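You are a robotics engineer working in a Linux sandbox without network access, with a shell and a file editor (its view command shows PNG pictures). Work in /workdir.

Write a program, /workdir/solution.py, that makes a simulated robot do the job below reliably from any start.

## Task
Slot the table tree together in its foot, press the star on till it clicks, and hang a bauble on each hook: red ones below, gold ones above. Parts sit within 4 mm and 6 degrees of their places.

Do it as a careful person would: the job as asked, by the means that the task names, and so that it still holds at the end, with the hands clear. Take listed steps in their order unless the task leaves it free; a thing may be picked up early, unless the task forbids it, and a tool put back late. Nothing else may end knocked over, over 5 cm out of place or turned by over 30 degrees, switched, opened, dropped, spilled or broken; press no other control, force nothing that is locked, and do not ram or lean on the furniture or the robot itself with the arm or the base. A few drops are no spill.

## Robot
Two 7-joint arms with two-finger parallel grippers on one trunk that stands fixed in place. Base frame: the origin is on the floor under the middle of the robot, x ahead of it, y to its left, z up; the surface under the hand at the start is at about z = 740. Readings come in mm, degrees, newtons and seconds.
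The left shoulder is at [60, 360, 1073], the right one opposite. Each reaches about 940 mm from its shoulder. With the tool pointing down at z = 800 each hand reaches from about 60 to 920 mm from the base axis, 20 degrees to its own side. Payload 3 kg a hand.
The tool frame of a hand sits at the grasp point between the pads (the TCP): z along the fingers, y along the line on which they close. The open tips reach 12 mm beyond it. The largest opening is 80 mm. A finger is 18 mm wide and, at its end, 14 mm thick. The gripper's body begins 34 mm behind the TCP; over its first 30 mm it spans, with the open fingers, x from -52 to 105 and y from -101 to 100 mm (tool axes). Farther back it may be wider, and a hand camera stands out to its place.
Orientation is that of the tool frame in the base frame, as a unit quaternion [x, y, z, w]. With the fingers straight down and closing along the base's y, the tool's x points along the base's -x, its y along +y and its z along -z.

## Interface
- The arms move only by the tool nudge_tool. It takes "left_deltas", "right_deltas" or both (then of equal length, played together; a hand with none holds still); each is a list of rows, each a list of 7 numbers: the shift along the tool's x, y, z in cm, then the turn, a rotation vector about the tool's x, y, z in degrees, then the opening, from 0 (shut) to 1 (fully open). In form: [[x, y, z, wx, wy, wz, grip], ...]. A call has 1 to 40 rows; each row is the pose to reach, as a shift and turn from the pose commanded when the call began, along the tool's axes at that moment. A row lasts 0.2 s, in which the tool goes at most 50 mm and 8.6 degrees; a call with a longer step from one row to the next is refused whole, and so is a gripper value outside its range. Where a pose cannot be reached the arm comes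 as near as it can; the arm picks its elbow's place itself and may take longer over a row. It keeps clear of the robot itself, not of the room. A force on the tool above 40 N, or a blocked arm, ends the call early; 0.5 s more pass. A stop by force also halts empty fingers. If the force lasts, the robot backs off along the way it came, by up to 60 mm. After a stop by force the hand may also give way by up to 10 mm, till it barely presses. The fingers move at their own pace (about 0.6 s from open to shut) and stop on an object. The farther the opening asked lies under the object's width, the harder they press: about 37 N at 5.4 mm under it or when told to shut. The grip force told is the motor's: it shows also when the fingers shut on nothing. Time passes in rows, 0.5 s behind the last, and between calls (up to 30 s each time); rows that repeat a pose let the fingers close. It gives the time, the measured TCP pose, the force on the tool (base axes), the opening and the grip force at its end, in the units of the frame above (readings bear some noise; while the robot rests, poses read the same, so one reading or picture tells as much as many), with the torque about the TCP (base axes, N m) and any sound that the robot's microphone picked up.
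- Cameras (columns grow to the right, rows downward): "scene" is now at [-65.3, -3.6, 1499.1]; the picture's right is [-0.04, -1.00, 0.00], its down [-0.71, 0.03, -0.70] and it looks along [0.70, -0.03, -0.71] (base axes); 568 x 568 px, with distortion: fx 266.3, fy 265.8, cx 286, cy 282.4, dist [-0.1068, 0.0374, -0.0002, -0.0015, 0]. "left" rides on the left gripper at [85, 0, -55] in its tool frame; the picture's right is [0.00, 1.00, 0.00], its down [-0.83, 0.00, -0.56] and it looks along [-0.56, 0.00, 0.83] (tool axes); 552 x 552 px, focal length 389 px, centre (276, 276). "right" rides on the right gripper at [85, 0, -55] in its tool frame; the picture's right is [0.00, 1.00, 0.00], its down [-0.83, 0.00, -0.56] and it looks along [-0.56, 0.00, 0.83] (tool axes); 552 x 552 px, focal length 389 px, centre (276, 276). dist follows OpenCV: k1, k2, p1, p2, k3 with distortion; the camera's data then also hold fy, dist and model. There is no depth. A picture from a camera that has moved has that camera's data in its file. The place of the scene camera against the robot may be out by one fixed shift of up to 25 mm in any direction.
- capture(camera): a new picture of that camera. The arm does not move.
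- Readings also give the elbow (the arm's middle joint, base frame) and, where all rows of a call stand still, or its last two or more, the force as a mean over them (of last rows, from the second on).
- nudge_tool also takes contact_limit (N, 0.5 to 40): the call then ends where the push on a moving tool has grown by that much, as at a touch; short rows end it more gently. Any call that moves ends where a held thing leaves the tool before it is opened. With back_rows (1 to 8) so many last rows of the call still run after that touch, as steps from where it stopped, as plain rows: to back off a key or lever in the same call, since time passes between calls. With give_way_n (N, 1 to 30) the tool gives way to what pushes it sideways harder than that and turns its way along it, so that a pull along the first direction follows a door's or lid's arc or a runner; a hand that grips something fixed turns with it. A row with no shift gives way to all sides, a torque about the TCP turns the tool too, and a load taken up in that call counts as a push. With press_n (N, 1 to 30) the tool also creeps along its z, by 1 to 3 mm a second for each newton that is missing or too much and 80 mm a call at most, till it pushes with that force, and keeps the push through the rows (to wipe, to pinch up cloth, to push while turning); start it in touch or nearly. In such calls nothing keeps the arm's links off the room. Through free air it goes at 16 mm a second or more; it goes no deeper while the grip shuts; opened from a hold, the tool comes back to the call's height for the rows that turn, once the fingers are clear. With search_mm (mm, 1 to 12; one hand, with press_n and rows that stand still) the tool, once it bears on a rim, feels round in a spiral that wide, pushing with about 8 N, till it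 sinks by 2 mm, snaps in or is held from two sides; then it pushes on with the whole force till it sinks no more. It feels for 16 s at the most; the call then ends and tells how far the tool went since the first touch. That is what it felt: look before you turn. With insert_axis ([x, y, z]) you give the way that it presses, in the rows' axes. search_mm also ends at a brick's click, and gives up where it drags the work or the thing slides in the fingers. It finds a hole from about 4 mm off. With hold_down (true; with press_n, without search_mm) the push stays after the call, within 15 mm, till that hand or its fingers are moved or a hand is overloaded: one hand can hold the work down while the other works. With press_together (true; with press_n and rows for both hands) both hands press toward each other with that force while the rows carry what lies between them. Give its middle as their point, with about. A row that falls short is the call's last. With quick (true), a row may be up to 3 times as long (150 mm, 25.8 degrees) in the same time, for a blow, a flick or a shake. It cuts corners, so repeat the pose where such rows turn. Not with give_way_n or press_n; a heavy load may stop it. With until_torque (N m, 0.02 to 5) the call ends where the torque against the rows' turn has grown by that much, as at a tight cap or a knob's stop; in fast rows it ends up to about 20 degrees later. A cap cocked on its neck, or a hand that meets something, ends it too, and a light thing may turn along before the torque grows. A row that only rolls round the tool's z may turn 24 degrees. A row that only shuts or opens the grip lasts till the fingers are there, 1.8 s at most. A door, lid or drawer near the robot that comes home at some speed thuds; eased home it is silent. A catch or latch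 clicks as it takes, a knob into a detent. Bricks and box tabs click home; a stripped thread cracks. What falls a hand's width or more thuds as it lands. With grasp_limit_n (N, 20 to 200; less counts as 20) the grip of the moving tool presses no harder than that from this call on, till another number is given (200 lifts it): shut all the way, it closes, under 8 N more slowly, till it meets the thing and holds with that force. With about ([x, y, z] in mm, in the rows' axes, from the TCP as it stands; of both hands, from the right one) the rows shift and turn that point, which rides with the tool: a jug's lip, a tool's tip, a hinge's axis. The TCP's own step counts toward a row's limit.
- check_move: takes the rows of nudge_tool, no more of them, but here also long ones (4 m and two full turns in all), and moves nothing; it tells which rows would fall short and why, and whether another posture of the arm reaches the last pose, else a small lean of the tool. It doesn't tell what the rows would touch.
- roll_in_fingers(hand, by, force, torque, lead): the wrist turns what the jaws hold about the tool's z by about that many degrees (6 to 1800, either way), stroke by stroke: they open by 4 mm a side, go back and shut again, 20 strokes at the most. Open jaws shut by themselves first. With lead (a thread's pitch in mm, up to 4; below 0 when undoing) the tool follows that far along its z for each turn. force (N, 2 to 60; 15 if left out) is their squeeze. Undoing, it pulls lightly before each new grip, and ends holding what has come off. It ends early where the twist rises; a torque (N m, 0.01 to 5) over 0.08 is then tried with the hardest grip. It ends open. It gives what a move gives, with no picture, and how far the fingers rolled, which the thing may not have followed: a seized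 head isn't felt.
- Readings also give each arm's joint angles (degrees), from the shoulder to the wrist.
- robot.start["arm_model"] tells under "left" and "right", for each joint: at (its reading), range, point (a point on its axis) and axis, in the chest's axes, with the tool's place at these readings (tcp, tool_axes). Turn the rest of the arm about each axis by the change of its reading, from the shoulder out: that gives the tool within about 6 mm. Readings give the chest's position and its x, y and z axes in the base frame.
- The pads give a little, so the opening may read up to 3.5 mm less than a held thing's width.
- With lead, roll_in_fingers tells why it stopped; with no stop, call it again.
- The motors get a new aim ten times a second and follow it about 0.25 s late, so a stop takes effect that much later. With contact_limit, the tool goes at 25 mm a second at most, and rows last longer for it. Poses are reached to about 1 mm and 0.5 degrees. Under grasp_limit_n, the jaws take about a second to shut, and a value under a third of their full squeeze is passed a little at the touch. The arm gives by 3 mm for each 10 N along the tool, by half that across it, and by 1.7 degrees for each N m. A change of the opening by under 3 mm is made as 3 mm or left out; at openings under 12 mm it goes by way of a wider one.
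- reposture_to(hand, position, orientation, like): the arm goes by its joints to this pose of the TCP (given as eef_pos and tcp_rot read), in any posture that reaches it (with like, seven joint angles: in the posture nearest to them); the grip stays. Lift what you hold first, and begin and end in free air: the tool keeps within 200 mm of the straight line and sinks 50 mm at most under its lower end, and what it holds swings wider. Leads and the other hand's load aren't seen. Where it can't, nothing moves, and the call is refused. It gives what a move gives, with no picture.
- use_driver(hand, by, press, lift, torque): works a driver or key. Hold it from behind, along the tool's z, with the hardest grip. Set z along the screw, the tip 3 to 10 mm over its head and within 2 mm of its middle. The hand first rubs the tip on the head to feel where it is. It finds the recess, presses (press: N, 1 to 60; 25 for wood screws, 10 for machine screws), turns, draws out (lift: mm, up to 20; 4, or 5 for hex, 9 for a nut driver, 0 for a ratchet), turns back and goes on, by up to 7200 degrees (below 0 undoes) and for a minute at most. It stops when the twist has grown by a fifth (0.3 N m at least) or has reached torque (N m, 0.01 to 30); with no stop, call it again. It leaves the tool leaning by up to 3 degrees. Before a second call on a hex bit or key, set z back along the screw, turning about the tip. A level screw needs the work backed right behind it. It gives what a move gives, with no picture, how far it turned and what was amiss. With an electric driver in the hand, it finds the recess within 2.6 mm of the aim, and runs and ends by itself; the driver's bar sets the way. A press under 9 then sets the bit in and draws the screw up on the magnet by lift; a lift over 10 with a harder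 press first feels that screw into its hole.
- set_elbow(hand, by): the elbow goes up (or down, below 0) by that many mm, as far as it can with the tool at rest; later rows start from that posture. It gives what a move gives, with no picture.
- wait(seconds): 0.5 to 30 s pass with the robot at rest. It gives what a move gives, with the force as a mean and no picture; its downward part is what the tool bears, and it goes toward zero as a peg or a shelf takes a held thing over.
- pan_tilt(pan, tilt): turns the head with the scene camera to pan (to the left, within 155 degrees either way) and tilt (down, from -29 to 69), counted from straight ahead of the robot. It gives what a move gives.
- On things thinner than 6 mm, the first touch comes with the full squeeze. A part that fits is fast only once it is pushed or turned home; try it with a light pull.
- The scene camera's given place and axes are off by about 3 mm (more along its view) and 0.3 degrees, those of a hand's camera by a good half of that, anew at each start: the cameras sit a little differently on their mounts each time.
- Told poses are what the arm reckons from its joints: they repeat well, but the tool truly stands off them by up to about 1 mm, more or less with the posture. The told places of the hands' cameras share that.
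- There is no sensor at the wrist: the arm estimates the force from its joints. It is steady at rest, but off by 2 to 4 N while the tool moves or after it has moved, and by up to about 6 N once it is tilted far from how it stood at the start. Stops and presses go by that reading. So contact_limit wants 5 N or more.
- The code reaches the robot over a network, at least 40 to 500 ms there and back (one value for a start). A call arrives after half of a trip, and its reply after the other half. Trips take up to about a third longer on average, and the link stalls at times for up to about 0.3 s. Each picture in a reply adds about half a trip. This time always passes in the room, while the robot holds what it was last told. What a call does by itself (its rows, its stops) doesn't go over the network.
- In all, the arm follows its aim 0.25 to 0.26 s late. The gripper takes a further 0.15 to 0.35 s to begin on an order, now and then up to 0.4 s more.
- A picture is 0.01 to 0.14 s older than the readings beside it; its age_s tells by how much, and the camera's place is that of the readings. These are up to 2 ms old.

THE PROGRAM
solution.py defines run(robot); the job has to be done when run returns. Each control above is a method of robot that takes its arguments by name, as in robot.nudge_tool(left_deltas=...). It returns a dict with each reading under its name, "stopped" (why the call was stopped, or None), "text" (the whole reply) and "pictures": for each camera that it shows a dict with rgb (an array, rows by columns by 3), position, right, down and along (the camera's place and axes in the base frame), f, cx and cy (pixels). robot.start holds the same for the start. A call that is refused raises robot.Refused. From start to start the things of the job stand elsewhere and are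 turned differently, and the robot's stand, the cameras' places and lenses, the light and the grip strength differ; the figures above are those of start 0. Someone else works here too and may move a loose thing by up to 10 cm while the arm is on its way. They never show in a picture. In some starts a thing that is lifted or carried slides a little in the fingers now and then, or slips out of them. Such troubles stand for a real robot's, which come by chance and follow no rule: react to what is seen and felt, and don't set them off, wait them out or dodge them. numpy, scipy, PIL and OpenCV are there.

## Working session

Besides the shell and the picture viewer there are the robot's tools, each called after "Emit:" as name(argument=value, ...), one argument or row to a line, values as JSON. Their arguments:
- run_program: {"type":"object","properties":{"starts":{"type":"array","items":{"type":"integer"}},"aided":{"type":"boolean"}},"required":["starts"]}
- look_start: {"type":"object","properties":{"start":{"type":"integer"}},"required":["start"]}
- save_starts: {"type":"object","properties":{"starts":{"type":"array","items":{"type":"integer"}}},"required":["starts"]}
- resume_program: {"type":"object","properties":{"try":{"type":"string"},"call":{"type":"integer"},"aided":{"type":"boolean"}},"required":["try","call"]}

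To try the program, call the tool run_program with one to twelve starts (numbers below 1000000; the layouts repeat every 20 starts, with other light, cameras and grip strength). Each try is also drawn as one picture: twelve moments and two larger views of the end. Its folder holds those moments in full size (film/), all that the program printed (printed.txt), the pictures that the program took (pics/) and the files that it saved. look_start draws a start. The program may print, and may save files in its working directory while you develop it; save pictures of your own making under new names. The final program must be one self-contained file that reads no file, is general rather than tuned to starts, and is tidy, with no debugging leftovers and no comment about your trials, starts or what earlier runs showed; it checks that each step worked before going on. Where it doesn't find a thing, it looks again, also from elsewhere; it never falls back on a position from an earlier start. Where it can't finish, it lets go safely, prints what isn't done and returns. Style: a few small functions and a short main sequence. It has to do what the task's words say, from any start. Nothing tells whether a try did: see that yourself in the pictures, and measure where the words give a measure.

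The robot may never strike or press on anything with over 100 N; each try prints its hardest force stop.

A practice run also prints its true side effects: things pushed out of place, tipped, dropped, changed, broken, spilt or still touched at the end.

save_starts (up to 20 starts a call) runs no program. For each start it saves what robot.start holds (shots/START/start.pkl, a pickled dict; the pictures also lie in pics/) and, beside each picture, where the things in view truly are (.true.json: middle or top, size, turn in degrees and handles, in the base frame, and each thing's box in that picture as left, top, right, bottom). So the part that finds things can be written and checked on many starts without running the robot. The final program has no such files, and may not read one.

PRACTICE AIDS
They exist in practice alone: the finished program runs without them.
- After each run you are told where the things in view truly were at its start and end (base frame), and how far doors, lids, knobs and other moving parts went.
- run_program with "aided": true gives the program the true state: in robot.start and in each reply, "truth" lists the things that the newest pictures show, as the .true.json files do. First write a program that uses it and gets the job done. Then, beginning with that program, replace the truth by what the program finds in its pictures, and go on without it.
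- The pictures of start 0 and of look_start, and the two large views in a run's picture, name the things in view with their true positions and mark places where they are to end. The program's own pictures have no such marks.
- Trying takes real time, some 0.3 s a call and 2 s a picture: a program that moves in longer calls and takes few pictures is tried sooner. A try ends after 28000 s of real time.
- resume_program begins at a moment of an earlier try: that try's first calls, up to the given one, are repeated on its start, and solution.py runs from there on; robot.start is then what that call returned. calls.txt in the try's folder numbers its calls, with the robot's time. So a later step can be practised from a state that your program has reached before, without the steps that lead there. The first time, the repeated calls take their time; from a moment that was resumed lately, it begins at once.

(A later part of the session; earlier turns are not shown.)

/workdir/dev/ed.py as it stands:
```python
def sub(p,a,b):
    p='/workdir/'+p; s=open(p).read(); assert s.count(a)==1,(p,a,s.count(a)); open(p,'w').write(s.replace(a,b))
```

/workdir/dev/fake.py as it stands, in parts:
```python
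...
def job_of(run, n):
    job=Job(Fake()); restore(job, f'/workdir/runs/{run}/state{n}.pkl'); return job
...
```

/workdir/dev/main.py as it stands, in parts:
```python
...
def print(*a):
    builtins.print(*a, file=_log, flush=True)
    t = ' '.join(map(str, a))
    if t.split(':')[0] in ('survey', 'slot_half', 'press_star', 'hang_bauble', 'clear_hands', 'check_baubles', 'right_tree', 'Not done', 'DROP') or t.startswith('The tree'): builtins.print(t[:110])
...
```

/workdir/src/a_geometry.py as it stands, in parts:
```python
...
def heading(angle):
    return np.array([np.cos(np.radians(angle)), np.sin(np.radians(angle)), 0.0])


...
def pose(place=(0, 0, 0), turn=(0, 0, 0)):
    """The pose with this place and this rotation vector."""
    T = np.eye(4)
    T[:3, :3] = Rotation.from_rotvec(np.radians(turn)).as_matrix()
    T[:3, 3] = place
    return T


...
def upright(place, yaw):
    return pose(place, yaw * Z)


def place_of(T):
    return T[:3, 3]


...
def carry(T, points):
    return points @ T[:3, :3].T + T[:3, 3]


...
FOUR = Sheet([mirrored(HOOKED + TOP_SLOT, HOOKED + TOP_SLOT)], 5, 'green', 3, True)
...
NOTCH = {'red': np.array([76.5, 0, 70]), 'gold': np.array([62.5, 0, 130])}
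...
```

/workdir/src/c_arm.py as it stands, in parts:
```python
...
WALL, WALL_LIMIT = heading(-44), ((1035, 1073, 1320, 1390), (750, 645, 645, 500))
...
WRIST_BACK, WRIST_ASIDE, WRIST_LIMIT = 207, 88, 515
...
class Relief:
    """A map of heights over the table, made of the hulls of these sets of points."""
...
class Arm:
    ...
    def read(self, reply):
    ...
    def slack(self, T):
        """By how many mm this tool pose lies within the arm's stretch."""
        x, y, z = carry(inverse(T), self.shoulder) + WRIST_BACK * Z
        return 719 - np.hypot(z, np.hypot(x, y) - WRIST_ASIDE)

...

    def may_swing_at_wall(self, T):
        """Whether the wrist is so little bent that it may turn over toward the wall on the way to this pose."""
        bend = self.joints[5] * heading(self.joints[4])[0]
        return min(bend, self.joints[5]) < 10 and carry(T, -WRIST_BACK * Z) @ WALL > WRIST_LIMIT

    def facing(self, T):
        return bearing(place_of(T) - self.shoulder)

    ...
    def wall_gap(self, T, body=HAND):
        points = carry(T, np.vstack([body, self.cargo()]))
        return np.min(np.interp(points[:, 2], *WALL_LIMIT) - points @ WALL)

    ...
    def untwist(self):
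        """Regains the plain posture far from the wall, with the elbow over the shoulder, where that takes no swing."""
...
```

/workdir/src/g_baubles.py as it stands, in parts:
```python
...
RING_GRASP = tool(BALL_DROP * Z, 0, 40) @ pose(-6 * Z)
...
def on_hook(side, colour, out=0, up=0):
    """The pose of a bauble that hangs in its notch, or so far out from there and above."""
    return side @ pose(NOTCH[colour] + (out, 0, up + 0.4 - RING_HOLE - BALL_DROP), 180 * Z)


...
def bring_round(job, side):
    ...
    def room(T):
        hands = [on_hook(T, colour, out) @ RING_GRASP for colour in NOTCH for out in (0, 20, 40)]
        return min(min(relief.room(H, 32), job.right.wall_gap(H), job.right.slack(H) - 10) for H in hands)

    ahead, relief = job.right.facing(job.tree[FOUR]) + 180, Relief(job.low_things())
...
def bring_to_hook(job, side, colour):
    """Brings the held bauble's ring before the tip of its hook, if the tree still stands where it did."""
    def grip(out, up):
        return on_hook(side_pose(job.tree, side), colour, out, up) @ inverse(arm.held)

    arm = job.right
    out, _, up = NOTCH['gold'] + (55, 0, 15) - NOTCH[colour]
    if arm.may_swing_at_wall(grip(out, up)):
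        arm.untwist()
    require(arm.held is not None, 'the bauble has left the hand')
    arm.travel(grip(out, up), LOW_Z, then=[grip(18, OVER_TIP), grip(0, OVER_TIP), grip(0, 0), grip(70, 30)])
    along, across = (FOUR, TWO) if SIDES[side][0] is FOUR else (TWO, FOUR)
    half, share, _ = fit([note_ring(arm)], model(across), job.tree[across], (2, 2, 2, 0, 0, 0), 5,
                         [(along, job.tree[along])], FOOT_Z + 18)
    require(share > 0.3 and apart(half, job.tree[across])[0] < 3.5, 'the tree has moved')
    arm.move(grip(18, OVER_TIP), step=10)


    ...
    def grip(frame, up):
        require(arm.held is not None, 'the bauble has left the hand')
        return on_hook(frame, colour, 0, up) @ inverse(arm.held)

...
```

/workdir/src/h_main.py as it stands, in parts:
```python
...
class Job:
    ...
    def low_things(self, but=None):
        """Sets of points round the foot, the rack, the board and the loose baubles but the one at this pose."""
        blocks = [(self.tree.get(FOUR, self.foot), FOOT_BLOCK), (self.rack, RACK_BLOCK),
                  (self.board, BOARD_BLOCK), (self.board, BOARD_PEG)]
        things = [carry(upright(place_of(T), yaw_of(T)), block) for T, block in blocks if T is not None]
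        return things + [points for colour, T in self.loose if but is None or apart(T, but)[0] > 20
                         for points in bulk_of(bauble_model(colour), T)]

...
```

```bash
cd /workdir && cat src/e*.py
```

```text
# ---------------------------------------------------------------- slotting the halves together

def crown_grasp(lean, back=0):
    """Grasp on the faces of a half's crown, beside its middle, where the other half leaves room for the fingers."""
    return tool((17 + lean / 13, 0, 181 - lean / 5), 180, lean) @ pose(-back * Z)


CROWN_GRASPS = [crown_grasp(lean) for lean in (30, 45, 15)]
PINCH_SPOTS = [(19, 175), (30, 135), (42, 80), (13, 14), (48, 130), (62, 71)]
BARS = [(pose(48 * Z), 44)] + [(pose((side * x, 0, z), 90 * Y), 7)
                               for x, z in ((69, 69.5), (54, 129.5)) for side in (1, -1)]
MEETING_PLACE, STEP_BACK = (500, 100, 1090), pose(-130 * Z)
DRAG_GRASPS = [(tool((0, -6.5, 52), 90, 50), 80, 44), (crown_grasp(45, 6), 32, 5), (crown_grasp(30, 4), 32, 5)]
RACK_OUTLINE = np.array([(x, y, 0) for x in np.linspace(-105, 105, 11) for y in np.linspace(-85, 85, 9)]
                        + [(-16, -170, 0)])


def crown_slack(arm, half_pose):
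    return max(arm.slack(half_pose @ grasp) for grasp in CROWN_GRASPS)


def rack_goal(arm, half, rack, home, foot):
    """The pose nearest to its home, clear of the foot, at which the rack has this half well within reach."""
    def room(T):
        return np.linalg.norm(carry(inverse(foot) @ T, RACK_OUTLINE)[:, :2], axis=1).min() - FOOT_HALF * np.sqrt(2)

    back = arm.facing(home) + 180
    moves = itertools.product(range(0, 200, 8), range(-20, 21, 10), range(-60, 61, 10))
    for far, turn, way in sorted(moves, key=lambda move: max(move[0], 1.7 * abs(move[1])) + 0.1 * move[0]):
        goal = shifted(home, far * heading(back + way)) @ pose(turn=turn * Z)
        if (crown_slack(arm, goal @ IN_RACK[half]) > 24
                and min(map(room, between(rack, [goal], 10, 5))) > min(12, room(rack) - 1)):
            return goal
    raise Trouble('there is no room to slide the rack within reach')


def slide_rack(arm, handle, goal):
    """Slides the rack to a goal by the two-hook half, which stands in it at the pose handle."""
    for grasp, opening, width in DRAG_GRASPS:
        start, end = handle @ grasp, goal @ IN_RACK[TWO] @ grasp
        if arm.can_reach(start @ pose(-45 * Z), start, end):
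            arm.take(handle, model(TWO), grasp, opening, width, then=[end], entry=-45 * start[:3, 2])
            try:
                return arm.move(shifted(end, (start[2, 3] - end[2, 3]) * Z), step=8, turn=2.5)
            finally:
                arm.let_go(opening)
    raise Trouble('the rack is out of reach')


def bring_within_reach(job, half):
    """Slides the rack, if need be, so that the half can be taken and the rack is left near its home."""
    for _ in range(3):
        poses = find_in_rack(job.left, IN_RACK if half is FOUR else {TWO: pose()}, job.near['rack'], job.foot)
        now = poses[TWO] @ inverse(IN_RACK[TWO])
        now = upright(place_of(now), yaw_of(now))
        job.rack, job.near['rack'] = now, [place_of(poses[TWO])]
        home = now if job.rack_home is None else job.rack_home
        far, angle = apart(home, now)
        if crown_slack(job.left, poses[half]) > 12 and (half is FOUR or (far < 44 and angle < 26)):
            return poses[half]
        job.rack_home, goal = home, rack_goal(job.left, half, now, home, job.foot)
        slide_rack(job.left, poses[TWO], goal)
        job.near['rack'] = [place_of(goal)]
    raise Trouble('the rack does not follow the hand')


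def pinches(half):
    """Grasps on the faces of a half, all round it."""
    grasps = [pose(turn=side * Z) @ tool((x, 0, z), 180, lean) @ pose(turn=flip * Z) for (x, z), lean, side, flip
              in itertools.product(PINCH_SPOTS, range(0, 181, 30), (0, 180), (0, 180))]
    return [grasp for grasp in grasps if half.covers(grasp) and gap(carry(grasp, HAND), half.points) > 11]


def meetings(giver, own, taker, grasps, limit=2):
    """Poses at which a half held in its own grasp can pass to one of these, each with that grasp: the easiest first."""
    def strain(arm, grasp):
        return np.maximum(arm.strain(poses @ grasp), arm.strain(poses @ grasp @ STEP_BACK))

    poses = random_poses(3000, MEETING_PLACE, (30, 30, 0)) @ pose(-110 * Z)
    given, plans = strain(giver, own), []
    for grasp in grasps:
        total = given + strain(taker, grasp)
        if total.min() < limit and gap(whole_hand(own), whole_hand(grasp)) > 22:
            plans += [(total[k], poses[k], grasp) for k in np.flatnonzero(total < limit)]
    return [plan[1:] for plan in sorted(plans, key=lambda plan: plan[0])]


def relays(job, half, crowns):
    """Grasps of the right hand from which the left one gets at the crown with ease."""
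    return [grasp for grasp in pinches(half) if len(meetings(job.right, grasp, job.left, crowns)) > 3 * len(crowns)]


def half_grasps(job, half, found, crowns):
    """Ways to take a half, each an arm, the half's pose, a grasp, its opening and its width: the easiest first."""
    def fits(arm, T, grasp, opening, _):
        peek = arm.peek(T @ grasp)
        face_shows = abs((inverse(T) @ peek @ CAMERA)[1, 3]) > 25
        return face_shows and arm.fits(relief, T @ grasp, opening) and outline.room(peek, opening) > 0

    def bother(arm, T, grasp, _, width):
        hand_overs, taker, after = (1, job.left, crowns) if arm is job.right else (2, job.right, seconds)
        return hand_overs + (width == 7) + 3 * (T @ grasp)[2, 2] + 60 / (1 + len(meetings(arm, grasp, taker, after)))

    relief, outline = job.relief(), Relief(rim_of(half, found))
    sides = [found, found @ pose(turn=180 * Z)] if half is FOUR else [found]
    sides.sort(key=lambda T: -T[:3, 0] @ heading(225))
    yield from (way for way in itertools.product([job.left], sides, crowns, [32], [5]) if fits(*way))
    grasps = [(T, grasp, 32, 5) for T in sides for grasp in pinches(half)]
    grasps += [(T, bar @ grasp, width + 18, width) for T in sides for bar, width in BARS if half.covers(bar)
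               for grasp in edge_grasps(relief, T @ bar, 0, width)[::3]]
    ways = [(arm, *grasp) for arm in (job.left, job.right) for grasp in grasps if fits(arm, *grasp)]
    seconds = relays(job, half, crowns)
    yield from sorted(ways, key=lambda way: bother(*way))


def take_half(job, half, crowns):
    """Lifts a half out of the rack, or from wherever it has fallen."""
    if half in job.lifted:
        found = find_half(job.left, half, job.standing(), [(place_of(job.rack) + place_of(job.foot)) / 2])
    else:
        found = bring_within_reach(job, half)
    rise = max(25, 10 - job.relief().below(carry(found, half.points)))
    for arm, T, grasp, opening, width in half_grasps(job, half, found, crowns):
        start = T @ grasp
        if arm is job.right:
            job.left.park()
        if arm.can_reach(start, shifted(start, rise * Z)):
            arm.take(T, model(half), grasp, opening, width, entry=-35 * start[:3, 2])
            job.lifted.append(half)
            arm.move(shifted(start, rise * Z), step=6)
            return arm.move(arm.within_reach(shifted(start, max(rise, 160) * Z + 45 * heading(225))), step=25)
    raise Trouble('the hands do not get at the half')


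def note_slip(arm, half, view):
    """Sees in a view of the other hand's camera how far the held half has slid and pivoted between the fingers."""
    guesses = [arm.pose @ pose((x, 0, z), turn * Y)
               for x in (0, -14, 14) for z in (0, 12, 24) for turn in range(-24, 25, 12)]
    seen, share, _ = max((fit([view], [(half, arm.held)], T, (4, 3, 4, 0.5, 4, 0.5), 10) for T in guesses),
                         key=lambda fitted: fitted[1])
    require(share > 0.4, 'the half does not show in the hand')
    slip = inverse(arm.pose) @ seen
    slide = place_of(slip) * (1, 0, 1)
    arm.held = pose(slide * (np.linalg.norm(slide) > 4), turn_of(slip) * Y) @ arm.held


def spare_place(job, arm):
    """A pose on the open table at which the hand can leave what it holds."""
    spot = job.open_spot()
    T = tool(spot, arm.facing(pose(spot)), 0)
    return shifted(T, (TABLE_Z - carry(T, arm.cargo())[:, 2].min()) * Z) @ arm.held


def hand_over(job, half, giver, taker, grasps):
    """Passes the held half to the other hand, which looks aslant at its free face and takes it in such a grasp."""
    own = inverse(giver.held)
    giver.park()
    for T, grasp in meetings(giver, own, taker, grasps, limit=5)[:300]:
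        slants = [grasp @ pose(turn=turn * X) @ STEP_BACK for turn in (30, -30)]
        slants = [T @ slant for slant in slants if slant[1, 2] * own[1, 2] < 0.1]
        ways = {giver: [T @ own, T @ own @ STEP_BACK],
                taker: [slants[taker.strain(slants).argmin()], T @ grasp @ STEP_BACK, T @ grasp]}
        if all(np.isfinite(arm.strain(arm.route(ways[arm][0])).max()) and arm.can_reach(*ways[arm])
               for arm in (job.right, job.left)):
            break
    else:
        giver.set_down(spare_place(job, giver))
        raise Trouble('the hands do not meet')
    giver.travel(T @ own, step=25, turn=6)
    require(giver.held is not None, 'the half has left the hand')
    taker.opening = 32
    taker.move(*taker.route(ways[taker][0]), stay=1, leeway=20)
    note_slip(giver, half, taker.look())
    T = giver.pose @ giver.held
    taker.move(T @ grasp @ STEP_BACK)
    taker.shut_on(T, giver.load, grasp, 5)
    taker.source = spare_place(job, taker)
    giver.let_go(giver.width + 24, away=-130 * giver.pose[:3, 2])
    giver.park()


def inspect_half(job, half):
    """Holds the half up short of the foot, where the other hand's camera sees how it lies in the fingers."""
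    left, right = job.left, job.right
    left.travel(tool(place_of(job.foot) + 130 * heading(150) + 400 * Z, -30, 15), step=25, turn=6)
    view = right.look_at(carry(left.pose @ left.held, 100 * Z), 340, 60, 5)
    right.park()
    note_slip(left, half, view)


def fetch_half(job, half):
    """Gets a half into the left hand by its crown, by way of the right hand if it is held otherwise."""
    def by_crown():
        return any(np.all(np.less(apart(inverse(left.held), grasp), (9, 14))) for grasp in crowns)

    left, right = job.left, job.right
    crowns = [grasp for grasp in CROWN_GRASPS if left.slack(job.foot @ IN_FOOT[half] @ grasp) > 8]
    require(crowns, 'the foot is out of reach')
    if left.held is None and right.held is None:
        take_half(job, half, crowns)
    for _ in range(3):
        if right.held is not None:
            hand_over(job, half, right, left, crowns)
        if by_crown():
            inspect_half(job, half)
            if by_crown():
                return
        hand_over(job, half, left, right, relays(job, half, crowns))
    raise Trouble('the half does not sit well in the hand')


def lower_half(arm, held, seat, rims):
    """Lowers the held half to its seat and lets it go. At the height of each rim it feels for the way in."""
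    def height():
        return (inverse(seat) @ arm.pose @ held)[2, 3]

    def sinks(goal, rim):
        require(not arm.push(shifted(goal, (rim + 7) * Z) @ inverse(held), step=5, stay=1, contact_limit=15),
                'the half jams')
        there = shifted(arm.pose, place_of(goal) - place_of(arm.pose @ held) + rim * Z)
        touched = arm.push(shifted(there, 5 * Z), shifted(there, -19 * Z), step=1.5, contact_limit=7)
        require(arm.held is not None and (touched or height() > -3), 'the half has not met the foot')
        return height() < rim - 9

    misses = [0 * X] + [side * miss for miss in (Y, 2 * X, 2 * Y, 4 * X, 4 * Y, 7 * X) for side in (1, -1)]
    try:
        for rim in rims:
            require(any(sinks(seat @ pose(miss), rim) for miss in misses), 'the half does not find its slot')
    except Trouble:
        arm.push(shifted(arm.pose, max(rims[0] + 10 - height(), 0) * Z), step=10)
        raise
    arm.let_go(32)


def reseat(arm, four):
    """Sets the four-hook half upright, which is cocked in the foot at this pose."""
    for T, grasp in itertools.product((four, four @ pose(turn=180 * Z)), CROWN_GRASPS):
        start, end = T @ grasp, upright((*T[:2, 3], FOOT_Z), yaw_of(T)) @ grasp
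        if arm.can_reach(start, end):
            arm.take(T, model(FOUR), grasp, 32, 5, entry=-35 * start[:3, 2])
            arm.push(end, step=1.5, turn=1, contact_limit=15)
            arm.let_go(32)
            return arm.park()


def sight_foot(job):
    """Looks past the held half whether the foot, or the four-hook half in it, still stands where it did."""
    view = job.left.look()
    if not job.tree:
        foot, share, _ = fit([view], FOOT_MODEL, job.foot, (3, 3, 0, 0, 0, 2), 4)
        if share < 0.6 or apart(foot, job.foot)[0] > 2.5 or apart(foot, job.foot)[1] > 2:
            job.set_foot(find_foot(job.left, [place_of(job.foot)]))
        return
    tree, share = fit_halves([view], job.tree)
    moved = carry(tree[FOUR], FOUR.points) - carry(job.tree[FOUR], FOUR.points)
    if share < 0.55 or np.linalg.norm(moved, axis=1).mean() > 2.5:
        job.tree = find_tree(job.left, job.tree)
    if not seated(job.tree):
        job.left.park()
        reseat(job.right, job.tree[FOUR])
        job.tree = find_tree(job.left, job.tree)
        require(seated(job.tree), 'the four-hook half is cocked in the foot')
    four = job.tree[FOUR]
    job.foot = upright((*carry(four, 100 * Z)[:2], four[2, 3]), yaw_of(four))


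def slot_half(job, half):
    """Slides a half down into the foot: the four-hook half by itself, and the two-hook half over that."""
    arm, rims = job.left, [FOOT_DEPTH] if half is FOUR else [TREE_TOP, TREE_TOP / 2, FOOT_DEPTH]
    fetch_half(job, half)
    held = arm.held
    sight_foot(job)
    seat = job.foot @ IN_FOOT[half]
    arm.travel(shifted(seat, (rims[0] + 30) * Z) @ inverse(held), then=[seat @ inverse(held)], step=25, turn=6)
    lower_half(arm, held, seat, rims)
    tree = find_tree(arm, {**job.tree, half: seat})
    require(seated(tree), 'the half is not home')
    job.tree = tree
    arm.untwist()
    arm.park()
```

```bash
cd /workdir && cat dev/high.py dev/slips.py dev/lg4.sh dev/log.py dev/main.py dev/fk.py; ls runs | tail -5; ls runs/104*
```

```text
import sys,glob,re
for pat in sys.argv[1:]:
  for f in sorted(glob.glob(f'/workdir/runs/{pat}*/log.txt')):
    out=[];cur=None
    for l in open(f):
        m=re.search(r'#(\d+) GRIP right w=(1[789]\.\d)',l)
        if m: cur=[m[1],0,0]; out.append(cur); continue
        if cur and ' check ' in l: cur[2]+=1
        m=re.search(r' r \d+ .*p=\[[^,]*,[^,]*, ([\d.]+)\].* w=([\d.]+)',l)
        if m and cur:
            if float(m[2])>21 or float(m[2])<10: cur=None
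            else: cur[1]=max(cur[1],float(m[1]))
    print(f.split('/')[-2],len(out),[(c[0],c[2]) for c in out if c[1]>930])
import glob,re,os
for f in sorted(glob.glob('/workdir/runs/*/log.txt')):
    L=open(f).read().splitlines(); g=None
    for i,l in enumerate(L):
        m=re.search(r'GRIP (\w+) w=([\d.]+) t=([\d.]+) p=\[(.*)\]',l)
        if m and float(m[2])>1: g=m
        if 'held thing left' in l and l.startswith('  #') and g:
            m=re.search(r't=([\d.]+) \w (\d+).*p=\[([^]]*)\].*row (\d+)',l)
            if not m: continue
            p=[float(x) for x in m[3].split(',')]; q=[float(x) for x in g[4].split(',')]
            print(f.split('/')[-2][:14].ljust(14),'w',g[2],'dt %.1f'%(float(m[1])-float(g[3])),'dz %.0f'%(p[2]-q[2]),'dxy %.0f'%((p[0]-q[0])**2+(p[1]-q[1])**2)**.5, 'FLOOR' if 'Not done' in L[-1] else '')
#!/bin/bash
sed -n "/${2:-==}/,\$p" /workdir/runs/$1/log.txt | grep -v "capture\|fit[0-9]\|GRIP" | sed 's/F=[^]]*]//; s/hand would fall short: row [0-9, ]*//; s/(1 is at the shoulder)//; s/another posture.*/+/; s/the commanded pose.*//; s/hardest press of base.*//; s/\.[0-9]\([] ,]\)/\1/g; s/  */ /g' | cut -c1-170 | head -${3:-60}
np.set_printoptions(precision=1, suppress=True, linewidth=200)
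def show(T):
    return f'{place_of(T)} yaw {yaw_of(T):.1f} tilt {turn_of(inverse(upright((0,0,0),yaw_of(T)))@T)[:2]}'
class Spy:
    def __init__(s, robot):
        s.r, s.start, s.Refused, s.n, s.truth, s.verbose = robot, robot.start, robot.Refused, 0, {}, True
        s.note(robot.start)
    def note(s, r):
        s.t = r.get('time_s', getattr(s, '__dict__').get('t', 0))
        for t in r.get('truth') or []: s.truth[t['name']] = t
        s.last_truth = r.get('truth') or s.__dict__.get('last_truth', [])
    def __getattr__(s, name):
        f = getattr(s.r, name)
        def call(**kw):
            r = f(**kw); s.n += 1; s.note(r)
            if name == 'nudge_tool':
                d = 'left' if 'left_deltas' in kw else 'right'
                w = r[d + '_gripper_width']; o = s.__dict__.setdefault('grip', {})
                if kw[d + '_deltas'][-1][6] == 0 and d not in o: o[d] = (r['time_s'], r[d + '_eef_pos']); print(f'  #{s.n} GRIP {d} w={w} t={r["time_s"]} p={r[d + "_eef_pos"]}')
                if kw[d + '_deltas'][-1][6] > 0: o.pop(d, 0)
            if name == 'nudge_tool':
                d = 'left' if 'left_deltas' in kw else 'right'
                o = {k: v for k, v in kw.items() if 'deltas' not in k}
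                extra = [l for l in r['text'].split('\n') if not l.startswith(('left', 'right', 'time_s', 'chest', 'head', 'stops so far'))]
                if s.verbose or o or r['stopped'] or 'heard' in r['text']:
                    print(f"  #{s.n} t={r['time_s']} {d[0]} {len(kw[d+'_deltas'])} {o or ''} p={r[d+'_eef_pos']} F={r[d+'_force']} w={r[d+'_gripper_width']} q={[round(q) for q in r[d+'_joint angles']]} {' | '.join(extra)[:330]}")
            elif name == 'check_move' and 'every row is in reach' not in r['text']:
                print(f'  #{s.n} check', r['text'][:200].replace('\n', ' '))
            elif name == 'reposture_to': print(f'  #{s.n} reposture', kw['hand'], r['time_s'], r[kw['hand'] + '_joint angles'], r['stopped'])
            elif name == 'set_elbow': print(f'  #{s.n} elbow', kw['hand'], r['time_s'], [round(q) for q in r[kw['hand'] + '_joint angles']], r['stopped'])
            elif name == 'capture' and s.verbose: print(f'  #{s.n} capture', kw)
            return r
        return call
_init = View.__init__
def _keep(self, picture, *a, **k):
    _init(self, picture, *a, **k); self.rgb = np.asarray(picture['rgb'])
View.__init__ = _keep
def overlay(views, shapes, T, covers, floor, name):
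    out = []
    for v in views:
        pts, nrm, edge = trace(v, shapes, T, 0.5, covers, floor)
        allp = np.concatenate([v.project(carry(T @ l, list(sh.edges(carry(inverse(T @ l), place_of(v.pose))))[0])).reshape(-1, 2) for sh, l in shapes] + [v.project(place_of(T))[None]])
        lo, hi = np.maximum(allp.min(0) - 25, 0).astype(int), np.minimum(allp.max(0) + 25, 551).astype(int)
        if min(hi - lo) < 5: continue
        k = min(6, 480 / max(hi - lo)); im = v.rgb.copy(); im[v.blind > 0] //= 2
        im = cv2.resize(np.ascontiguousarray(im[lo[1]:hi[1], lo[0]:hi[0], ::-1]), None, fx=k, fy=k, interpolation=cv2.INTER_CUBIC)
        px = v.project(carry(T, pts))
        for p, m in zip(px, np.sum(px * nrm, 1) - edge):
            cv2.circle(im, tuple(int(c) for c in ((p - lo + 0.5) * k - 0.5).round()), 1, (255, 255, 0) if abs(m) < 1.2 else (255, 0, 255), -1)
        pad = np.zeros((484, im.shape[1] + 4, 3), np.uint8); pad[:im.shape[0], :im.shape[1]] = im[:484]; out.append(pad)
    if out: cv2.imwrite(name + '.jpg', np.hstack(out), [1, 88])
_fit, _count, _quiet, _shares = fit, [0], [0], []
def fit(views, shapes, guess, spread, reach, covers=(), floor=TABLE_Z, **kw):
    T, share, mount = _fit(views, shapes, guess, spread, reach, covers, floor, **kw)
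    if _quiet[0]: return T, share, mount
    _count[0] += 1
    import sys
    print(f'  fit{_count[0]} {sys._getframe(1).f_code.co_name} {shapes[0][0].colour} n={len(views)} share={share:.2f} {show(T)}' + (f' mount {place_of(mount)} {turn_of(mount).round(2).tolist()}' if kw else ''))
    if share < 0.6: overlay(views, shapes, T, covers, floor, f'fit{_count[0]}')
    return T, share, mount
def lit(T): return f'pose({place_of(T).round(2).tolist()}, {turn_of(T).round(3).tolist()})'
def _hush(f, tell):
    def g(*a, **k):
        _quiet[0] += 1
        try: r = f(*a, **k)
        finally: _quiet[0] -= 1
        print('  ' + f.__name__, tell(r)); return r
    return g
fit_halves = _hush(fit_halves, lambda r: f'{r[1]:.2f} ' + ' '.join(('four ' if h is FOUR else 'two ') + show(T) for h, T in r[0].items()))
spot_baubles = _hush(spot_baubles, lambda r: ' '.join(f'{c[0]}{place_of(T).round()}y{yaw_of(T):.0f}t{tilt_of(T):.0f}' for c, T in r))
_note = note_slip
def note_slip(arm, half, view):
    before, _quiet[0] = arm.held, _quiet[0] + 1
    try: _note(arm, half, view)
    finally: _quiet[0] -= 1
    fit([view], model(half), arm.pose @ arm.held, (3, 3, 3, 0, 0, 0), 4)
    D = arm.held @ inverse(before); print('  slip', arm.side, place_of(D), turn_of(D))
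spot_anyhow = _hush(spot_anyhow, lambda r: f'{r[1]:.2f} {show(r[0])}')
_off = off_notch
def off_notch(views, tree, side, colour):
    r = _off(views, tree, side, colour); print('  OFF', side, colour, len(views), r); return r
def hung_truth(job):
    rows = [t for t in job.robot.last_truth if t['name'] == 'hanging bauble' and t['centre'][2] > 785]
    four = [t for t in job.robot.last_truth if t['name'].startswith('four')]
    return four and ' '.join(f"[z{t['centre'][2]:.0f} r{np.hypot(*np.subtract(t['centre'], four[0]['centre'])[:2]):.0f} y{wrap(t['yaw'] - four[0]['yaw'], 90):.0f} t{t['tilt']}]" for t in rows)
_run, _succeeds = run, succeeds
import builtins, time, pickle
_log = open('log.txt', 'w')
NAMES = {FOUR: 'four', TWO: 'two'}
def print(*a):
    builtins.print(*a, file=_log, flush=True)
    t = ' '.join(map(str, a))
    if t.split(':')[0] in ('survey', 'slot_half', 'press_star', 'hang_bauble', 'clear_hands', 'check_baubles', 'right_tree', 'Not done', 'DROP') or t.startswith('The tree'): builtins.print(t[:110])
def save(job):
    d = {k: v for k, v in job.__dict__.items() if k not in ('robot', 'left', 'right')}
    for k in ('tree', 'racked'):
        if k in d: d[k] = {NAMES[h]: T for h, T in d[k].items()}
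    d['lifted'] = [NAMES[h] for h in d['lifted']]
    d['gains'] = (job.left.gains, job.right.gains)
    d['mounts'] = (job.left.mount, job.right.mount)
    pickle.dump(d, open(f'state{job.robot.n}.pkl', 'wb'))
def restore(job, path):
    d = pickle.load(open(path, 'rb'))
    job.left.mount, job.right.mount = d.pop('mounts')
    job.left.gains, job.right.gains = d.pop('gains', (1, 1))
    for k in ('tree', 'racked'):
        if d.get(k) is not None: d[k] = {FOUR if h in ('four', True) else TWO: T for h, T in d[k].items()}
    d['lifted'] = [FOUR if h == 'four' else TWO for h in d.get('lifted', [])]
    job.__dict__.update({k: v for k, v in d.items() if v is not None})
    for arm in (job.left, job.right): arm.opening = 80 if arm.width > 60 else 34
def succeeds(job, step, *d):
    print(f'== {step.__name__} {[NAMES.get(x, x) for x in d]} call {job.robot.n} t {job.robot.t}')
    print('  TRUE', hung_truth(job))
    save(job); job.robot.step = step.__name__
    return _succeeds(job, step, *d)
def run(robot):
    robot = Spy(robot); robot.verbose = True
    _run(robot)
import pickle, numpy as np, sys
sys.path.insert(0,'/workdir')
exec(open('/workdir/src/a_geometry.py').read())
S = pickle.load(open('/workdir/shots/0/start.pkl','rb'))
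M = S['arm_model']
if __name__=='__main__':
    import pprint; pprint.pprint(M['right'], width=200); print([k for k in S if 'chest' in k], M.keys())
def fk(q, side='right'):
    m = M[side]; T = pose((0,0,1073))
    for a, at, ax, p in zip(q, m['at'], m['axis'], m['point']):
        T = T @ pose(p, (a-at)*unit(np.array(ax))) @ pose(-np.array(p))
    E = pose(m['tcp']); E[:3,:3] = np.array(m['tool_axes']).T
    return T @ E
def dev(a, b):
    a, b = np.array(a,float), np.array(b,float)
    P = np.array([place_of(fk(a+(b-a)*s)) for s in np.linspace(0,1,41)])
    u = P[-1]-P[0]; t = np.clip((P-P[0])@u/(u@u+1e-9),0,1)
    return np.linalg.norm(P-P[0]-t[:,None]*u,axis=1).max().round(), (min(P[0,2],P[-1,2])-P[:,2].min()).round()
105_start503
105_start504
105_start512
105_start515
105_start519
runs/104_start1010:
calls.txt
film
film.png
fit13.jpg
fit14.jpg
fit19.jpg
fit25.jpg
fit26.jpg
fit36.jpg
fit45.jpg
fit46.jpg
fit55.jpg
fit61.jpg
fit70.jpg
fit81.jpg
log.txt
pics
printed.txt
solution.py
state0.pkl
state134.pkl
state170.pkl
state231.pkl
state276.pkl
state376.pkl
state40.pkl
state421.pkl
state485.pkl
state534.pkl
state540.pkl
state551.pkl
state85.pkl

runs/104_start1011:
calls.txt
film
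film.png
fit16.jpg
fit21.jpg
fit27.jpg
fit28.jpg
fit38.jpg
fit47.jpg
fit48.jpg
fit58.jpg
fit67.jpg
fit68.jpg
fit78.jpg
log.txt
pics
printed.txt
solution.py
state0.pkl
state106.pkl
state174.pkl
state211.pkl
state269.pkl
state311.pkl
state369.pkl
state40.pkl
state413.pkl
state471.pkl
state513.pkl
state519.pkl
state530.pkl

runs/104_start1012:
calls.txt
film
film.png
fit103.jpg
fit104.jpg
fit107.jpg
fit109.jpg
fit111.jpg
fit113.jpg
fit115.jpg
fit117.jpg
fit119.jpg
fit121.jpg
fit127.jpg
fit128.jpg
fit131.jpg
fit133.jpg
fit135.jpg
fit137.jpg
fit139.jpg
fit141.jpg
fit143.jpg
fit145.jpg
fit151.jpg
fit152.jpg
fit26.jpg
fit27.jpg
fit37.jpg
fit46.jpg
fit47.jpg
fit5.jpg
fit51.jpg
fit52.jpg
fit62.jpg
fit71.jpg
fit74.jpg
fit76.jpg
fit78.jpg
fit80.jpg
fit82.jpg
fit84.jpg
fit86.jpg
fit88.jpg
fit89.jpg
log.txt
pics
printed.txt
solution.py
state0.pkl
state105.pkl
state1236.pkl
state1255.pkl
state1266.pkl
state154.pkl
state1613.pkl
state1632.pkl
state1643.pkl
state191.pkl
state252.pkl
state294.pkl
state40.pkl
state408.pkl
state452.pkl
state796.pkl
state872.pkl
state878.pkl
state889.pkl

runs/104_start1013:
calls.txt
film
film.png
fit19.jpg
fit25.jpg
fit26.jpg
fit36.jpg
fit41.jpg
fit45.jpg
fit46.jpg
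fit56.jpg
fit65.jpg
fit66.jpg
fit76.jpg
log.txt
pics
printed.txt
solution.py
state0.pkl
state136.pkl
state173.pkl
state236.pkl
state278.pkl
state339.pkl
state384.pkl
state40.pkl
state446.pkl
state497.pkl
state503.pkl
state514.pkl
state85.pkl

runs/104_start1014:
calls.txt
film
film.png
fit16.jpg
fit21.jpg
fit27.jpg
fit28.jpg
fit38.jpg
fit43.jpg
fit47.jpg
fit48.jpg
fit58.jpg
fit67.jpg
fit68.jpg
fit78.jpg
fit87.jpg
log.txt
pics
printed.txt
solution.py
state0.pkl
state123.pkl
state176.pkl
state213.pkl
state273.pkl
state315.pkl
state375.pkl
state40.pkl
state422.pkl
state485.pkl
state535.pkl
state568.pkl
state579.pkl

runs/104_start1015:
calls.txt
film
film.png
fit13.jpg
fit14.jpg
fit16.jpg
fit29.jpg
fit30.jpg
fit40.jpg
fit49.jpg
fit50.jpg
fit60.jpg
fit69.jpg
fit80.jpg
log.txt
pics
printed.txt
solution.py
state0.pkl
state105.pkl
state154.pkl
state251.pkl
state310.pkl
state356.pkl
state40.pkl
state415.pkl
state461.pkl
state525.pkl
state571.pkl
state577.pkl
state588.pkl

runs/104_start1016:
calls.txt
film
film.png
fit15.jpg
fit20.jpg
fit26.jpg
fit27.jpg
fit37.jpg
fit46.jpg
fit47.jpg
fit53.jpg
fit57.jpg
fit66.jpg
fit67.jpg
fit77.jpg
log.txt
pics
printed.txt
solution.py
state0.pkl
state106.pkl
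state155.pkl
state192.pkl
state257.pkl
state299.pkl
state360.pkl
state40.pkl
state403.pkl
state469.pkl
state512.pkl
state518.pkl
state529.pkl

runs/104_start1017:
calls.txt
film
film.png
fit14.jpg
fit19.jpg
fit25.jpg
fit26.jpg
fit36.jpg
fit45.jpg
fit46.jpg
fit56.jpg
fit65.jpg
fit76.jpg
fit85.jpg
log.txt
pics
printed.txt
solution.py
state0.pkl
state138.pkl
state175.pkl
state236.pkl
state281.pkl
state344.pkl
state386.pkl
state40.pkl
state454.pkl
state506.pkl
state530.pkl
state541.pkl
state85.pkl

runs/104_start1018:
calls.txt
film
film.png
fit18.jpg
fit23.jpg
fit29.jpg
fit30.jpg
fit34.jpg
fit43.jpg
fit52.jpg
fit53.jpg
fit63.jpg
fit73.jpg
fit75.jpg
fit84.jpg
fit90.jpg
log.txt
pics
printed.txt
solution.py
state0.pkl
state108.pkl
state202.pkl
state239.pkl
state343.pkl
state386.pkl
state43.pkl
state445.pkl
state518.pkl
state638.pkl
state683.pkl
state689.pkl
state700.pkl

runs/104_start1019:
calls.txt
film
film.png
fit25.jpg
fit26.jpg
fit32.jpg
fit36.jpg
fit41.jpg
fit45.jpg
fit46.jpg
fit52.jpg
fit56.jpg
fit65.jpg
fit66.jpg
fit72.jpg
fit76.jpg
fit81.jpg
log.txt
pics
printed.txt
solution.py
state0.pkl
state138.pkl
state175.pkl
state238.pkl
state281.pkl
state339.pkl
state381.pkl
state40.pkl
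state440.pkl
state485.pkl
state491.pkl
state503.pkl
state85.pkl
```

```bash
cd /workdir && python dev/high.py 102 104; cat > dev/high2.py <<'E'
import sys,glob,re
# for each bauble grip: joints after lift, and joints at the hook approach
for pat in sys.argv[1:]:
  for f in sorted(glob.glob(f'/workdir/runs/{pat}*/log.txt')):
    L=open(f).read().splitlines()
    for i,l in enumerate(L):
        m=re.search(r'#(\d+) GRIP right w=(1[789]\.\d)',l)
        if not m: continue
        rows=[];un=False
        for k in L[i+1:i+40]:
            if 'reposture' in k: un=True
            if 'capture' in k: break
            mm=re.search(r' r \d+ .*p=\[([^]]*)\].* w=([\d.]+) q=\[([^]]*)\]',k)
            if mm: rows.append(([round(float(x)) for x in mm[1].split(',')],[int(x) for x in mm[3].split(',')]))
        if len(rows)>2 and (un or 'a' in sys.argv[0]): print(f.split('/')[-2][-4:],m[1],'U' if un else ' ',*[str(x).replace(' ','') for x in (rows[0][1],rows[1][0],rows[1][1],'->',rows[-1][0],rows[-1][1])])
E
python dev/high2.py 102 104
```

```text
102_start1000 6 [('353', 0), ('405', 0)]
102_start1001 6 []
102_start1002 6 []
102_start1003 8 [('417', 70), ('1381', 0)]
102_start1004 9 []
102_start1005 6 []
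102_start1006 6 [('253', 0), ('302', 0)]
102_start1007 6 [('440', 0), ('489', 0)]
102_start1008 6 [('795', 0), ('844', 0)]
102_start1009 6 []
104_start1010 7 [('464', 0), ('510', 0)]
104_start1011 6 []
104_start1012 6 []
104_start1013 6 [('425', 0), ('475', 0)]
104_start1014 6 [('463', 0), ('510', 0)]
104_start1015 6 [('503', 0), ('550', 0)]
104_start1016 6 []
104_start1017 6 [('431', 0), ('479', 0)]
104_start1018 8 []
104_start1019 6 []
1000 353 U [-92,-49,114,145,125,62,-129] [506,-196,854] [-83,-42,103,148,116,59,-124] -> [629,-116,890] [-16,30,37,134,-5,-15,-25]
1000 405 U [-78,-52,112,153,134,64,-127] [455,-166,856] [-68,-46,98,156,124,60,-122] -> [630,-116,889] [-17,31,39,134,1,-14,-31]
1003 262 U [-72,-50,109,159,133,66,-129] [413,-181,840] [-62,-47,97,162,125,63,-125] -> [629,-119,1022] [0,9,22,121,16,35,-48]
1003 1333 U [124,-77,-110,162,-143,98,119] [408,-174,854] [119,-78,-98,165,-134,101,114] -> [672,-86,890] [-16,38,42,123,11,-7,-48]
1003 1381 U [18,14,21,165,32,-8,99] [358,-165,848] [30,-3,7,169,16,6,113] -> [669,-87,887] [-16,38,42,123,15,-7,-52]
1004 458 U [-36,54,50,117,-136,21,94] [627,-148,854] [-38,44,51,120,-126,16,90] -> [613,-133,1019] [-60,47,87,122,-50,46,-7]
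1006 253 U [-63,64,58,141,-137,13,48] [454,-162,856] [-65,51,64,145,-127,7,48] -> [623,-113,889] [-19,31,37,134,-21,-13,-17]
1006 302 U [-91,-50,114,145,125,64,-131] [505,-192,856] [-82,-43,102,148,116,61,-126] -> [622,-113,889] [-20,32,38,134,-22,-13,-16]
1007 440 U [-38,59,53,124,-136,8,62] [522,-79,855] [-38,46,53,126,-127,1,62] -> [622,-106,889] [-36,41,57,131,2,0,-62]
1007 489 U [-102,-47,127,127,121,50,-126] [575,-107,854] [-98,-38,121,130,112,46,-121] -> [622,-105,889] [-33,38,57,130,25,2,-79]
1008 795 U [-37,61,63,140,-144,36,90] [420,-16,855] [-42,53,71,143,-134,32,87] -> [635,-127,889] [-31,37,52,132,8,-8,-53]
1008 844 U [-63,-64,114,142,141,50,-98] [464,-58,855] [-58,-58,105,145,131,48,-94] -> [633,-128,890] [-32,37,51,133,-3,-8,-44]
1010 464 U [-69,-51,123,135,146,29,-102] [449,-26,854] [-64,-40,116,138,136,23,-100] -> [651,-119,889] [-28,38,50,128,7,-6,-53]
1010 510 U [-44,61,62,137,-144,34,90] [486,-73,856] [-49,53,70,140,-134,30,87] -> [651,-119,887] [-30,40,47,128,-21,-6,-30]
1012 337 U [-65,-64,113,143,142,51,-99] [473,-86,855] [-59,-59,104,147,132,49,-95] -> [582,-169,1020] [4,-1,15,133,24,34,-56]
1013 425 U [-36,59,54,126,-138,9,66] [481,-52,854] [-37,47,56,130,-129,3,65] -> [627,-115,888] [-38,42,57,130,-4,2,-57]
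1013 475 U [-94,-47,124,131,122,52,-125] [537,-76,853] [-88,-39,117,134,114,49,-120] -> [627,-115,888] [-25,32,50,126,50,7,-99]
1014 463 U [-25,54,52,121,-136,25,97] [550,-25,854] [-28,45,55,124,-126,21,93] -> [642,-103,888] [-22,36,40,128,-25,-9,-21]
1014 510 U [-27,52,48,118,-135,19,95] [585,-73,854] [-28,42,49,121,-124,14,91] -> [642,-102,887] [-22,36,39,128,-29,-10,-18]
1015 503 U [91,56,-50,119,141,9,-82] [562,-90,855] [90,44,-50,121,133,3,-83] -> [670,-96,887] [10,29,17,114,80,11,-107]
1015 550 U [88,54,-53,125,144,17,-90] [570,-150,854] [90,44,-56,128,134,11,-88] -> [670,-95,889] [19,28,7,114,81,16,-106]
1017 431 U [-82,-63,116,133,138,43,-94] [561,-140,856] [-78,-56,109,136,129,40,-90] -> [631,-112,889] [-9,30,26,132,-28,-16,-2]
1017 479 U [-50,57,56,126,-138,22,85] [593,-192,854] [-52,46,59,129,-127,17,82] -> [631,-111,889] [-8,30,23,131,-34,-16,3]
1018 282 U [-67,60,64,155,-153,37,88] [416,-171,854] [-75,53,76,158,-141,32,85] -> [594,-135,1021] [-64,37,88,127,-37,40,-16]
```

```bash
cd /workdir && cp -r src src_bak12 && cat dev/fake.py && cat > /tmp/rooms.py <<'E'
import glob,re,pickle,sys
exec(open('/workdir/dev/fake.py').read())
for d in sorted(glob.glob('/workdir/runs/102_*')+glob.glob('/workdir/runs/104_*')):
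    steps=[(m[1],m[2],m[3]) for m in re.finditer(r"== hang_bauble \['(\w+)', '(\w+)'\] call (\d+)",open(d+'/log.txt').read())]
    for side,col,n in steps[:1]+steps[4:5]:
        job=job_of(f'{d}/state{n}.pkl')
        relief=Relief(job.low_things()); ahead=job.right.facing(job.tree[FOUR])+180
        def room(T):
            hands=[on_hook(T,c,out)@RING_GRASP for c in NOTCH for out in (0,20,40)]
            return min(min(relief.room(H,32),job.right.wall_gap(H),job.right.slack(H)-10) for H in hands), min(WRIST_LIMIT-carry(H,-WRIST_BACK*Z)@WALL for H in hands)
        rs=[room(upright(place_of(job.tree[FOUR]),ahead+t)) for t in range(-40,41,5)]
        print(d[-4:],side.ljust(4),'ahead %.0f foot %.0f n %.0f'%(ahead,job.foot_yaw,place_of(job.foot)@WALL),''.join('#' if a>12 and b>12 else '+' if a>3 and b>3 else 'w' if a>3 else '.' for a,b in rs))
E
python /tmp/rooms.py
```

```text
exec(open('/workdir/dev/v1.py').read())
import builtins, os; P=builtins.print
_m=open('/workdir/dev/main.py').read()
exec(_m[_m.index('NAMES ='):_m.index('def print')]+_m[_m.index('def restore'):_m.index('def succeeds')])
class Fake:
    start=pickle.load(open('/workdir/shots/0/start.pkl','rb'))
def job_of(run, n):
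    job=Job(Fake()); restore(job, f'/workdir/runs/{run}/state{n}.pkl'); return job
def views_at(run, calls, job):
    caps = [int(l.split()[0][1:]) for l in open(f'/workdir/runs/{run}/log.txt') if ' capture' in l]
    pics = sorted((f for f in glob.glob(f'/workdir/runs/{run}/pics/*.png') if not os.path.basename(f).startswith('000')), key=lambda f: int(os.path.basename(f).split('_')[0]))
    out = []
    for c in calls:
        f = pics[caps.index(c)]; arm = job.right if 'right' in f else job.left
        v = View(load(f), arm.mount, arm.gains)
        T = v.told @ inverse(CAMERA)
        for points in fingers(T, 80): v.hide((points[:, None] + 2 * CORNERS).reshape(-1, 3))
        out.append(v)
    return out
def last_job(run):
    return job_of(run, max(int(f.split('state')[-1][:-4]) for f in glob.glob(f'/workdir/runs/{run}/state*.pkl')))Traceback (most recent call last):
  File "/tmp/rooms.py", line 6, in <module>
    job=job_of(f'{d}/state{n}.pkl')
TypeError: job_of() missing 1 required positional argument: 'n'
```

```bash
cd /workdir && sed -i "s|job_of(f'{d}/state{n}.pkl')|job_of(d.split('/')[-1],n)|" /tmp/rooms.py && python /tmp/rooms.py
```

```text
1000 far  ahead 205 foot 196 n 557 #####......www...
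1000 near ahead 206 foot 196 n 557 ######.....wwww..
1001 far  ahead 210 foot 212 n 497 #####......#wwww.
1001 near ahead 210 foot 212 n 497 #####......#wwww.
1002 far  ahead 209 foot 219 n 504 ####......##wwww.
1002 near ahead 209 foot 219 n 504 ####......##wwww.
1003 far  ahead 208 foot 230 n 538 ##########+wwww..
1003 near ahead 208 foot 230 n 538 ##########+wwww..
1004 far  ahead 209 foot 214 n 514 ########.........
1004 near ahead 209 foot 214 n 514 ##########++w....
1005 far  ahead 211 foot 212 n 490 ###.......##+www.
1005 near ahead 211 foot 212 n 490 ###.......##+www.
1006 far  ahead 207 foot 205 n 527 ###.........www..
1006 near ahead 207 foot 205 n 527 ###....++##wwww..
1007 far  ahead 211 foot 246 n 485 ######........ww.
1007 near ahead 211 foot 246 n 485 ######....##+www.
1008 far  ahead 207 foot 231 n 533 ###...#####wwww..
1008 near ahead 207 foot 231 n 533 ###...#####wwww..
1009 far  ahead 210 foot 208 n 510 #####......+wwww.
1009 near ahead 210 foot 208 n 510 #####......+wwww.
1010 far  ahead 207 foot 240 n 545 ####...###+wwww..
1010 near ahead 207 foot 240 n 545 ####...###+wwww..
1011 far  ahead 208 foot 202 n 527 ######......www..
1011 near ahead 208 foot 202 n 527 ######......www..
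1012 far  ahead 207 foot 198 n 530 .......####wwww..
1012 near ahead 207 foot 198 n 530 #+...+...##wwww..
1013 far  ahead 210 foot 248 n 492 ###.........+www.
1013 near ahead 210 foot 248 n 492 ###....++###+www.
1014 far  ahead 208 foot 223 n 529 ##........#wwww..
1014 near ahead 208 foot 223 n 529 ##....####+wwww..
1015 far  ahead 208 foot 227 n 534 ######+......ww..
1015 near ahead 208 foot 227 n 534 #######......ww..
1016 far  ahead 211 foot 223 n 479 #####++........ww
1016 near ahead 211 foot 223 n 479 #####..++#+..www.
1017 far  ahead 207 foot 244 n 538 ########.........
1017 near ahead 207 foot 244 n 538 ########.........
1018 far  ahead 212 foot 214 n 471 ########.......ww
1018 near ahead 212 foot 214 n 471 ###########....ww
1019 far  ahead 208 foot 191 n 523 ###........wwww..
1019 near ahead 208 foot 191 n 523 ###.......#wwww..
```

```bash
cd /workdir && python - <<'E'
exec(open('/workdir/dev/ed.py').read())
sub('src/g_baubles.py','''        return min(min(relief.room(H, 32), job.right.wall_gap(H), job.right.slack(H) - 10) for H in hands)
''','''        return min(min(relief.room(H, 32), job.right.wall_gap(H), job.right.slack(H) - 10,
                       WRIST_LIMIT - carry(H, -WRIST_BACK * Z) @ WALL) for H in hands)
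''')
sub('src/g_baubles.py','''    if arm.may_swing_at_wall(grip(out, up)):
        arm.untwist()
''','')
sub('src/c_arm.py','''    def may_swing_at_wall(self, T):
        """Whether the wrist is so little bent that it may turn over toward the wall on the way to this pose."""
        bend = self.joints[5] * heading(self.joints[4])[0]
        return min(bend, self.joints[5]) < 10 and carry(T, -WRIST_BACK * Z) @ WALL > WRIST_LIMIT

''','')
E
python dev/slips.py | awk '{print}' | tail -70
```

```text
032_start26    w 18.5 dt 1.7 dz 60 dxy 0 FLOOR
032_start26    w 18.5 dt 1.6 dz 60 dxy 0 FLOOR
034_start35    w 18.7 dt 1.8 dz 60 dxy 1 FLOOR
034_start38    w 8.0 dt 3.8 dz 239 dxy 21 
034_start39    w 18.8 dt 2.2 dz 60 dxy 0 FLOOR
038_start38    w 18.2 dt 5.5 dz 70 dxy 179 
039_start20    w 5.0 dt 4.1 dz 160 dxy 45 FLOOR
042_start21    w 18.8 dt 1.8 dz 60 dxy 0 FLOOR
042_start21    w 18.5 dt 1.5 dz 58 dxy 1 FLOOR
042_start31    w 8.0 dt 3.1 dz 208 dxy 18 FLOOR
047_start31    w 44.5 dt 4.4 dz 274 dxy 19 
048_start31    w 44.5 dt 3.7 dz 126 dxy 1 
048_start31    w 44.5 dt 5.4 dz 279 dxy 12 
049_start31    w 44.5 dt 1.3 dz 43 dxy 1 
049_start31    w 24.3 dt 4.1 dz 98 dxy 74 
050_start22    w 18.6 dt 3.7 dz 88 dxy 95 FLOOR
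057_start21    w 18.5 dt 3.9 dz 89 dxy 95 FLOOR
057_start21    w 18.8 dt 3.4 dz 86 dxy 84 FLOOR
057_start26    w 18.7 dt 3.1 dz 87 dxy 92 
057_start27    w 24.6 dt 146.3 dz 278 dxy 136 FLOOR
057_start29    w 24.6 dt 199.1 dz 290 dxy 34 FLOOR
057_start29    w 18.6 dt 6.2 dz 88 dxy 97 FLOOR
057_start29    w 24.6 dt 6.8 dz 96 dxy 78 FLOOR
062_start27    w 18.6 dt 4.6 dz 85 dxy 80 
065_start29    w 18.6 dt 1.5 dz 45 dxy 0 
067_start35    w 24.4 dt 4.2 dz 96 dxy 56 
074_start26    w 42.9 dt 3.2 dz 127 dxy 35 FLOOR
080_start40    w 5.0 dt 8.2 dz 229 dxy 231 FLOOR
081_start107   w 5.0 dt 3.3 dz 101 dxy 25 
081_start107   w 6.1 dt 1.5 dz 20 dxy 1 
081_start110   w 18.5 dt 3.1 dz 80 dxy 74 
084_start124   w 8.0 dt 1.9 dz 60 dxy 1 
084_start125   w 8.2 dt 1.6 dz 59 dxy 1 
094_start343   w 4.9 dt 27.7 dz 226 dxy 220 FLOOR
094_start343   w 4.9 dt 3.6 dz 100 dxy 24 FLOOR
094_start412   w 18.5 dt 3.4 dz 95 dxy 80 
095_start343   w 44.2 dt 3.7 dz 99 dxy 1 
096_start343   w 8.1 dt 2.0 dz 60 dxy 1 
096_start343   w 44.2 dt 5.4 dz 283 dxy 25 
097_start324   w 18.9 dt 1.5 dz 60 dxy 1 
097_start324   w 24.5 dt 5.2 dz 87 dxy 100 
097_start338   w 8.2 dt 2.4 dz 69 dxy 1 FLOOR
097_start338   w 18.3 dt 1.9 dz 60 dxy 0 FLOOR
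097_start395   w 8.0 dt 4.3 dz 238 dxy 73 
097_start395   w 44.2 dt 5.8 dz 99 dxy 257 
098_start201   w 18.6 dt 3.8 dz 91 dxy 94 
102_start1003  w 18.9 dt 1.3 dz 45 dxy 1 
102_start1003  w 24.8 dt 8.9 dz 13 dxy 60 
102_start1004  w 18.6 dt 1.9 dz 60 dxy 1 
102_start1008  w 8.1 dt 2.2 dz 59 dxy 1 
102_start1008  w 44.2 dt 3.8 dz 217 dxy 0 
104_start1012  w 18.5 dt 1.9 dz 60 dxy 0 FLOOR
104_start1012  w 24.3 dt 6.2 dz 90 dxy 109 FLOOR
104_start1018  w 18.5 dt 1.8 dz 60 dxy 0 
```

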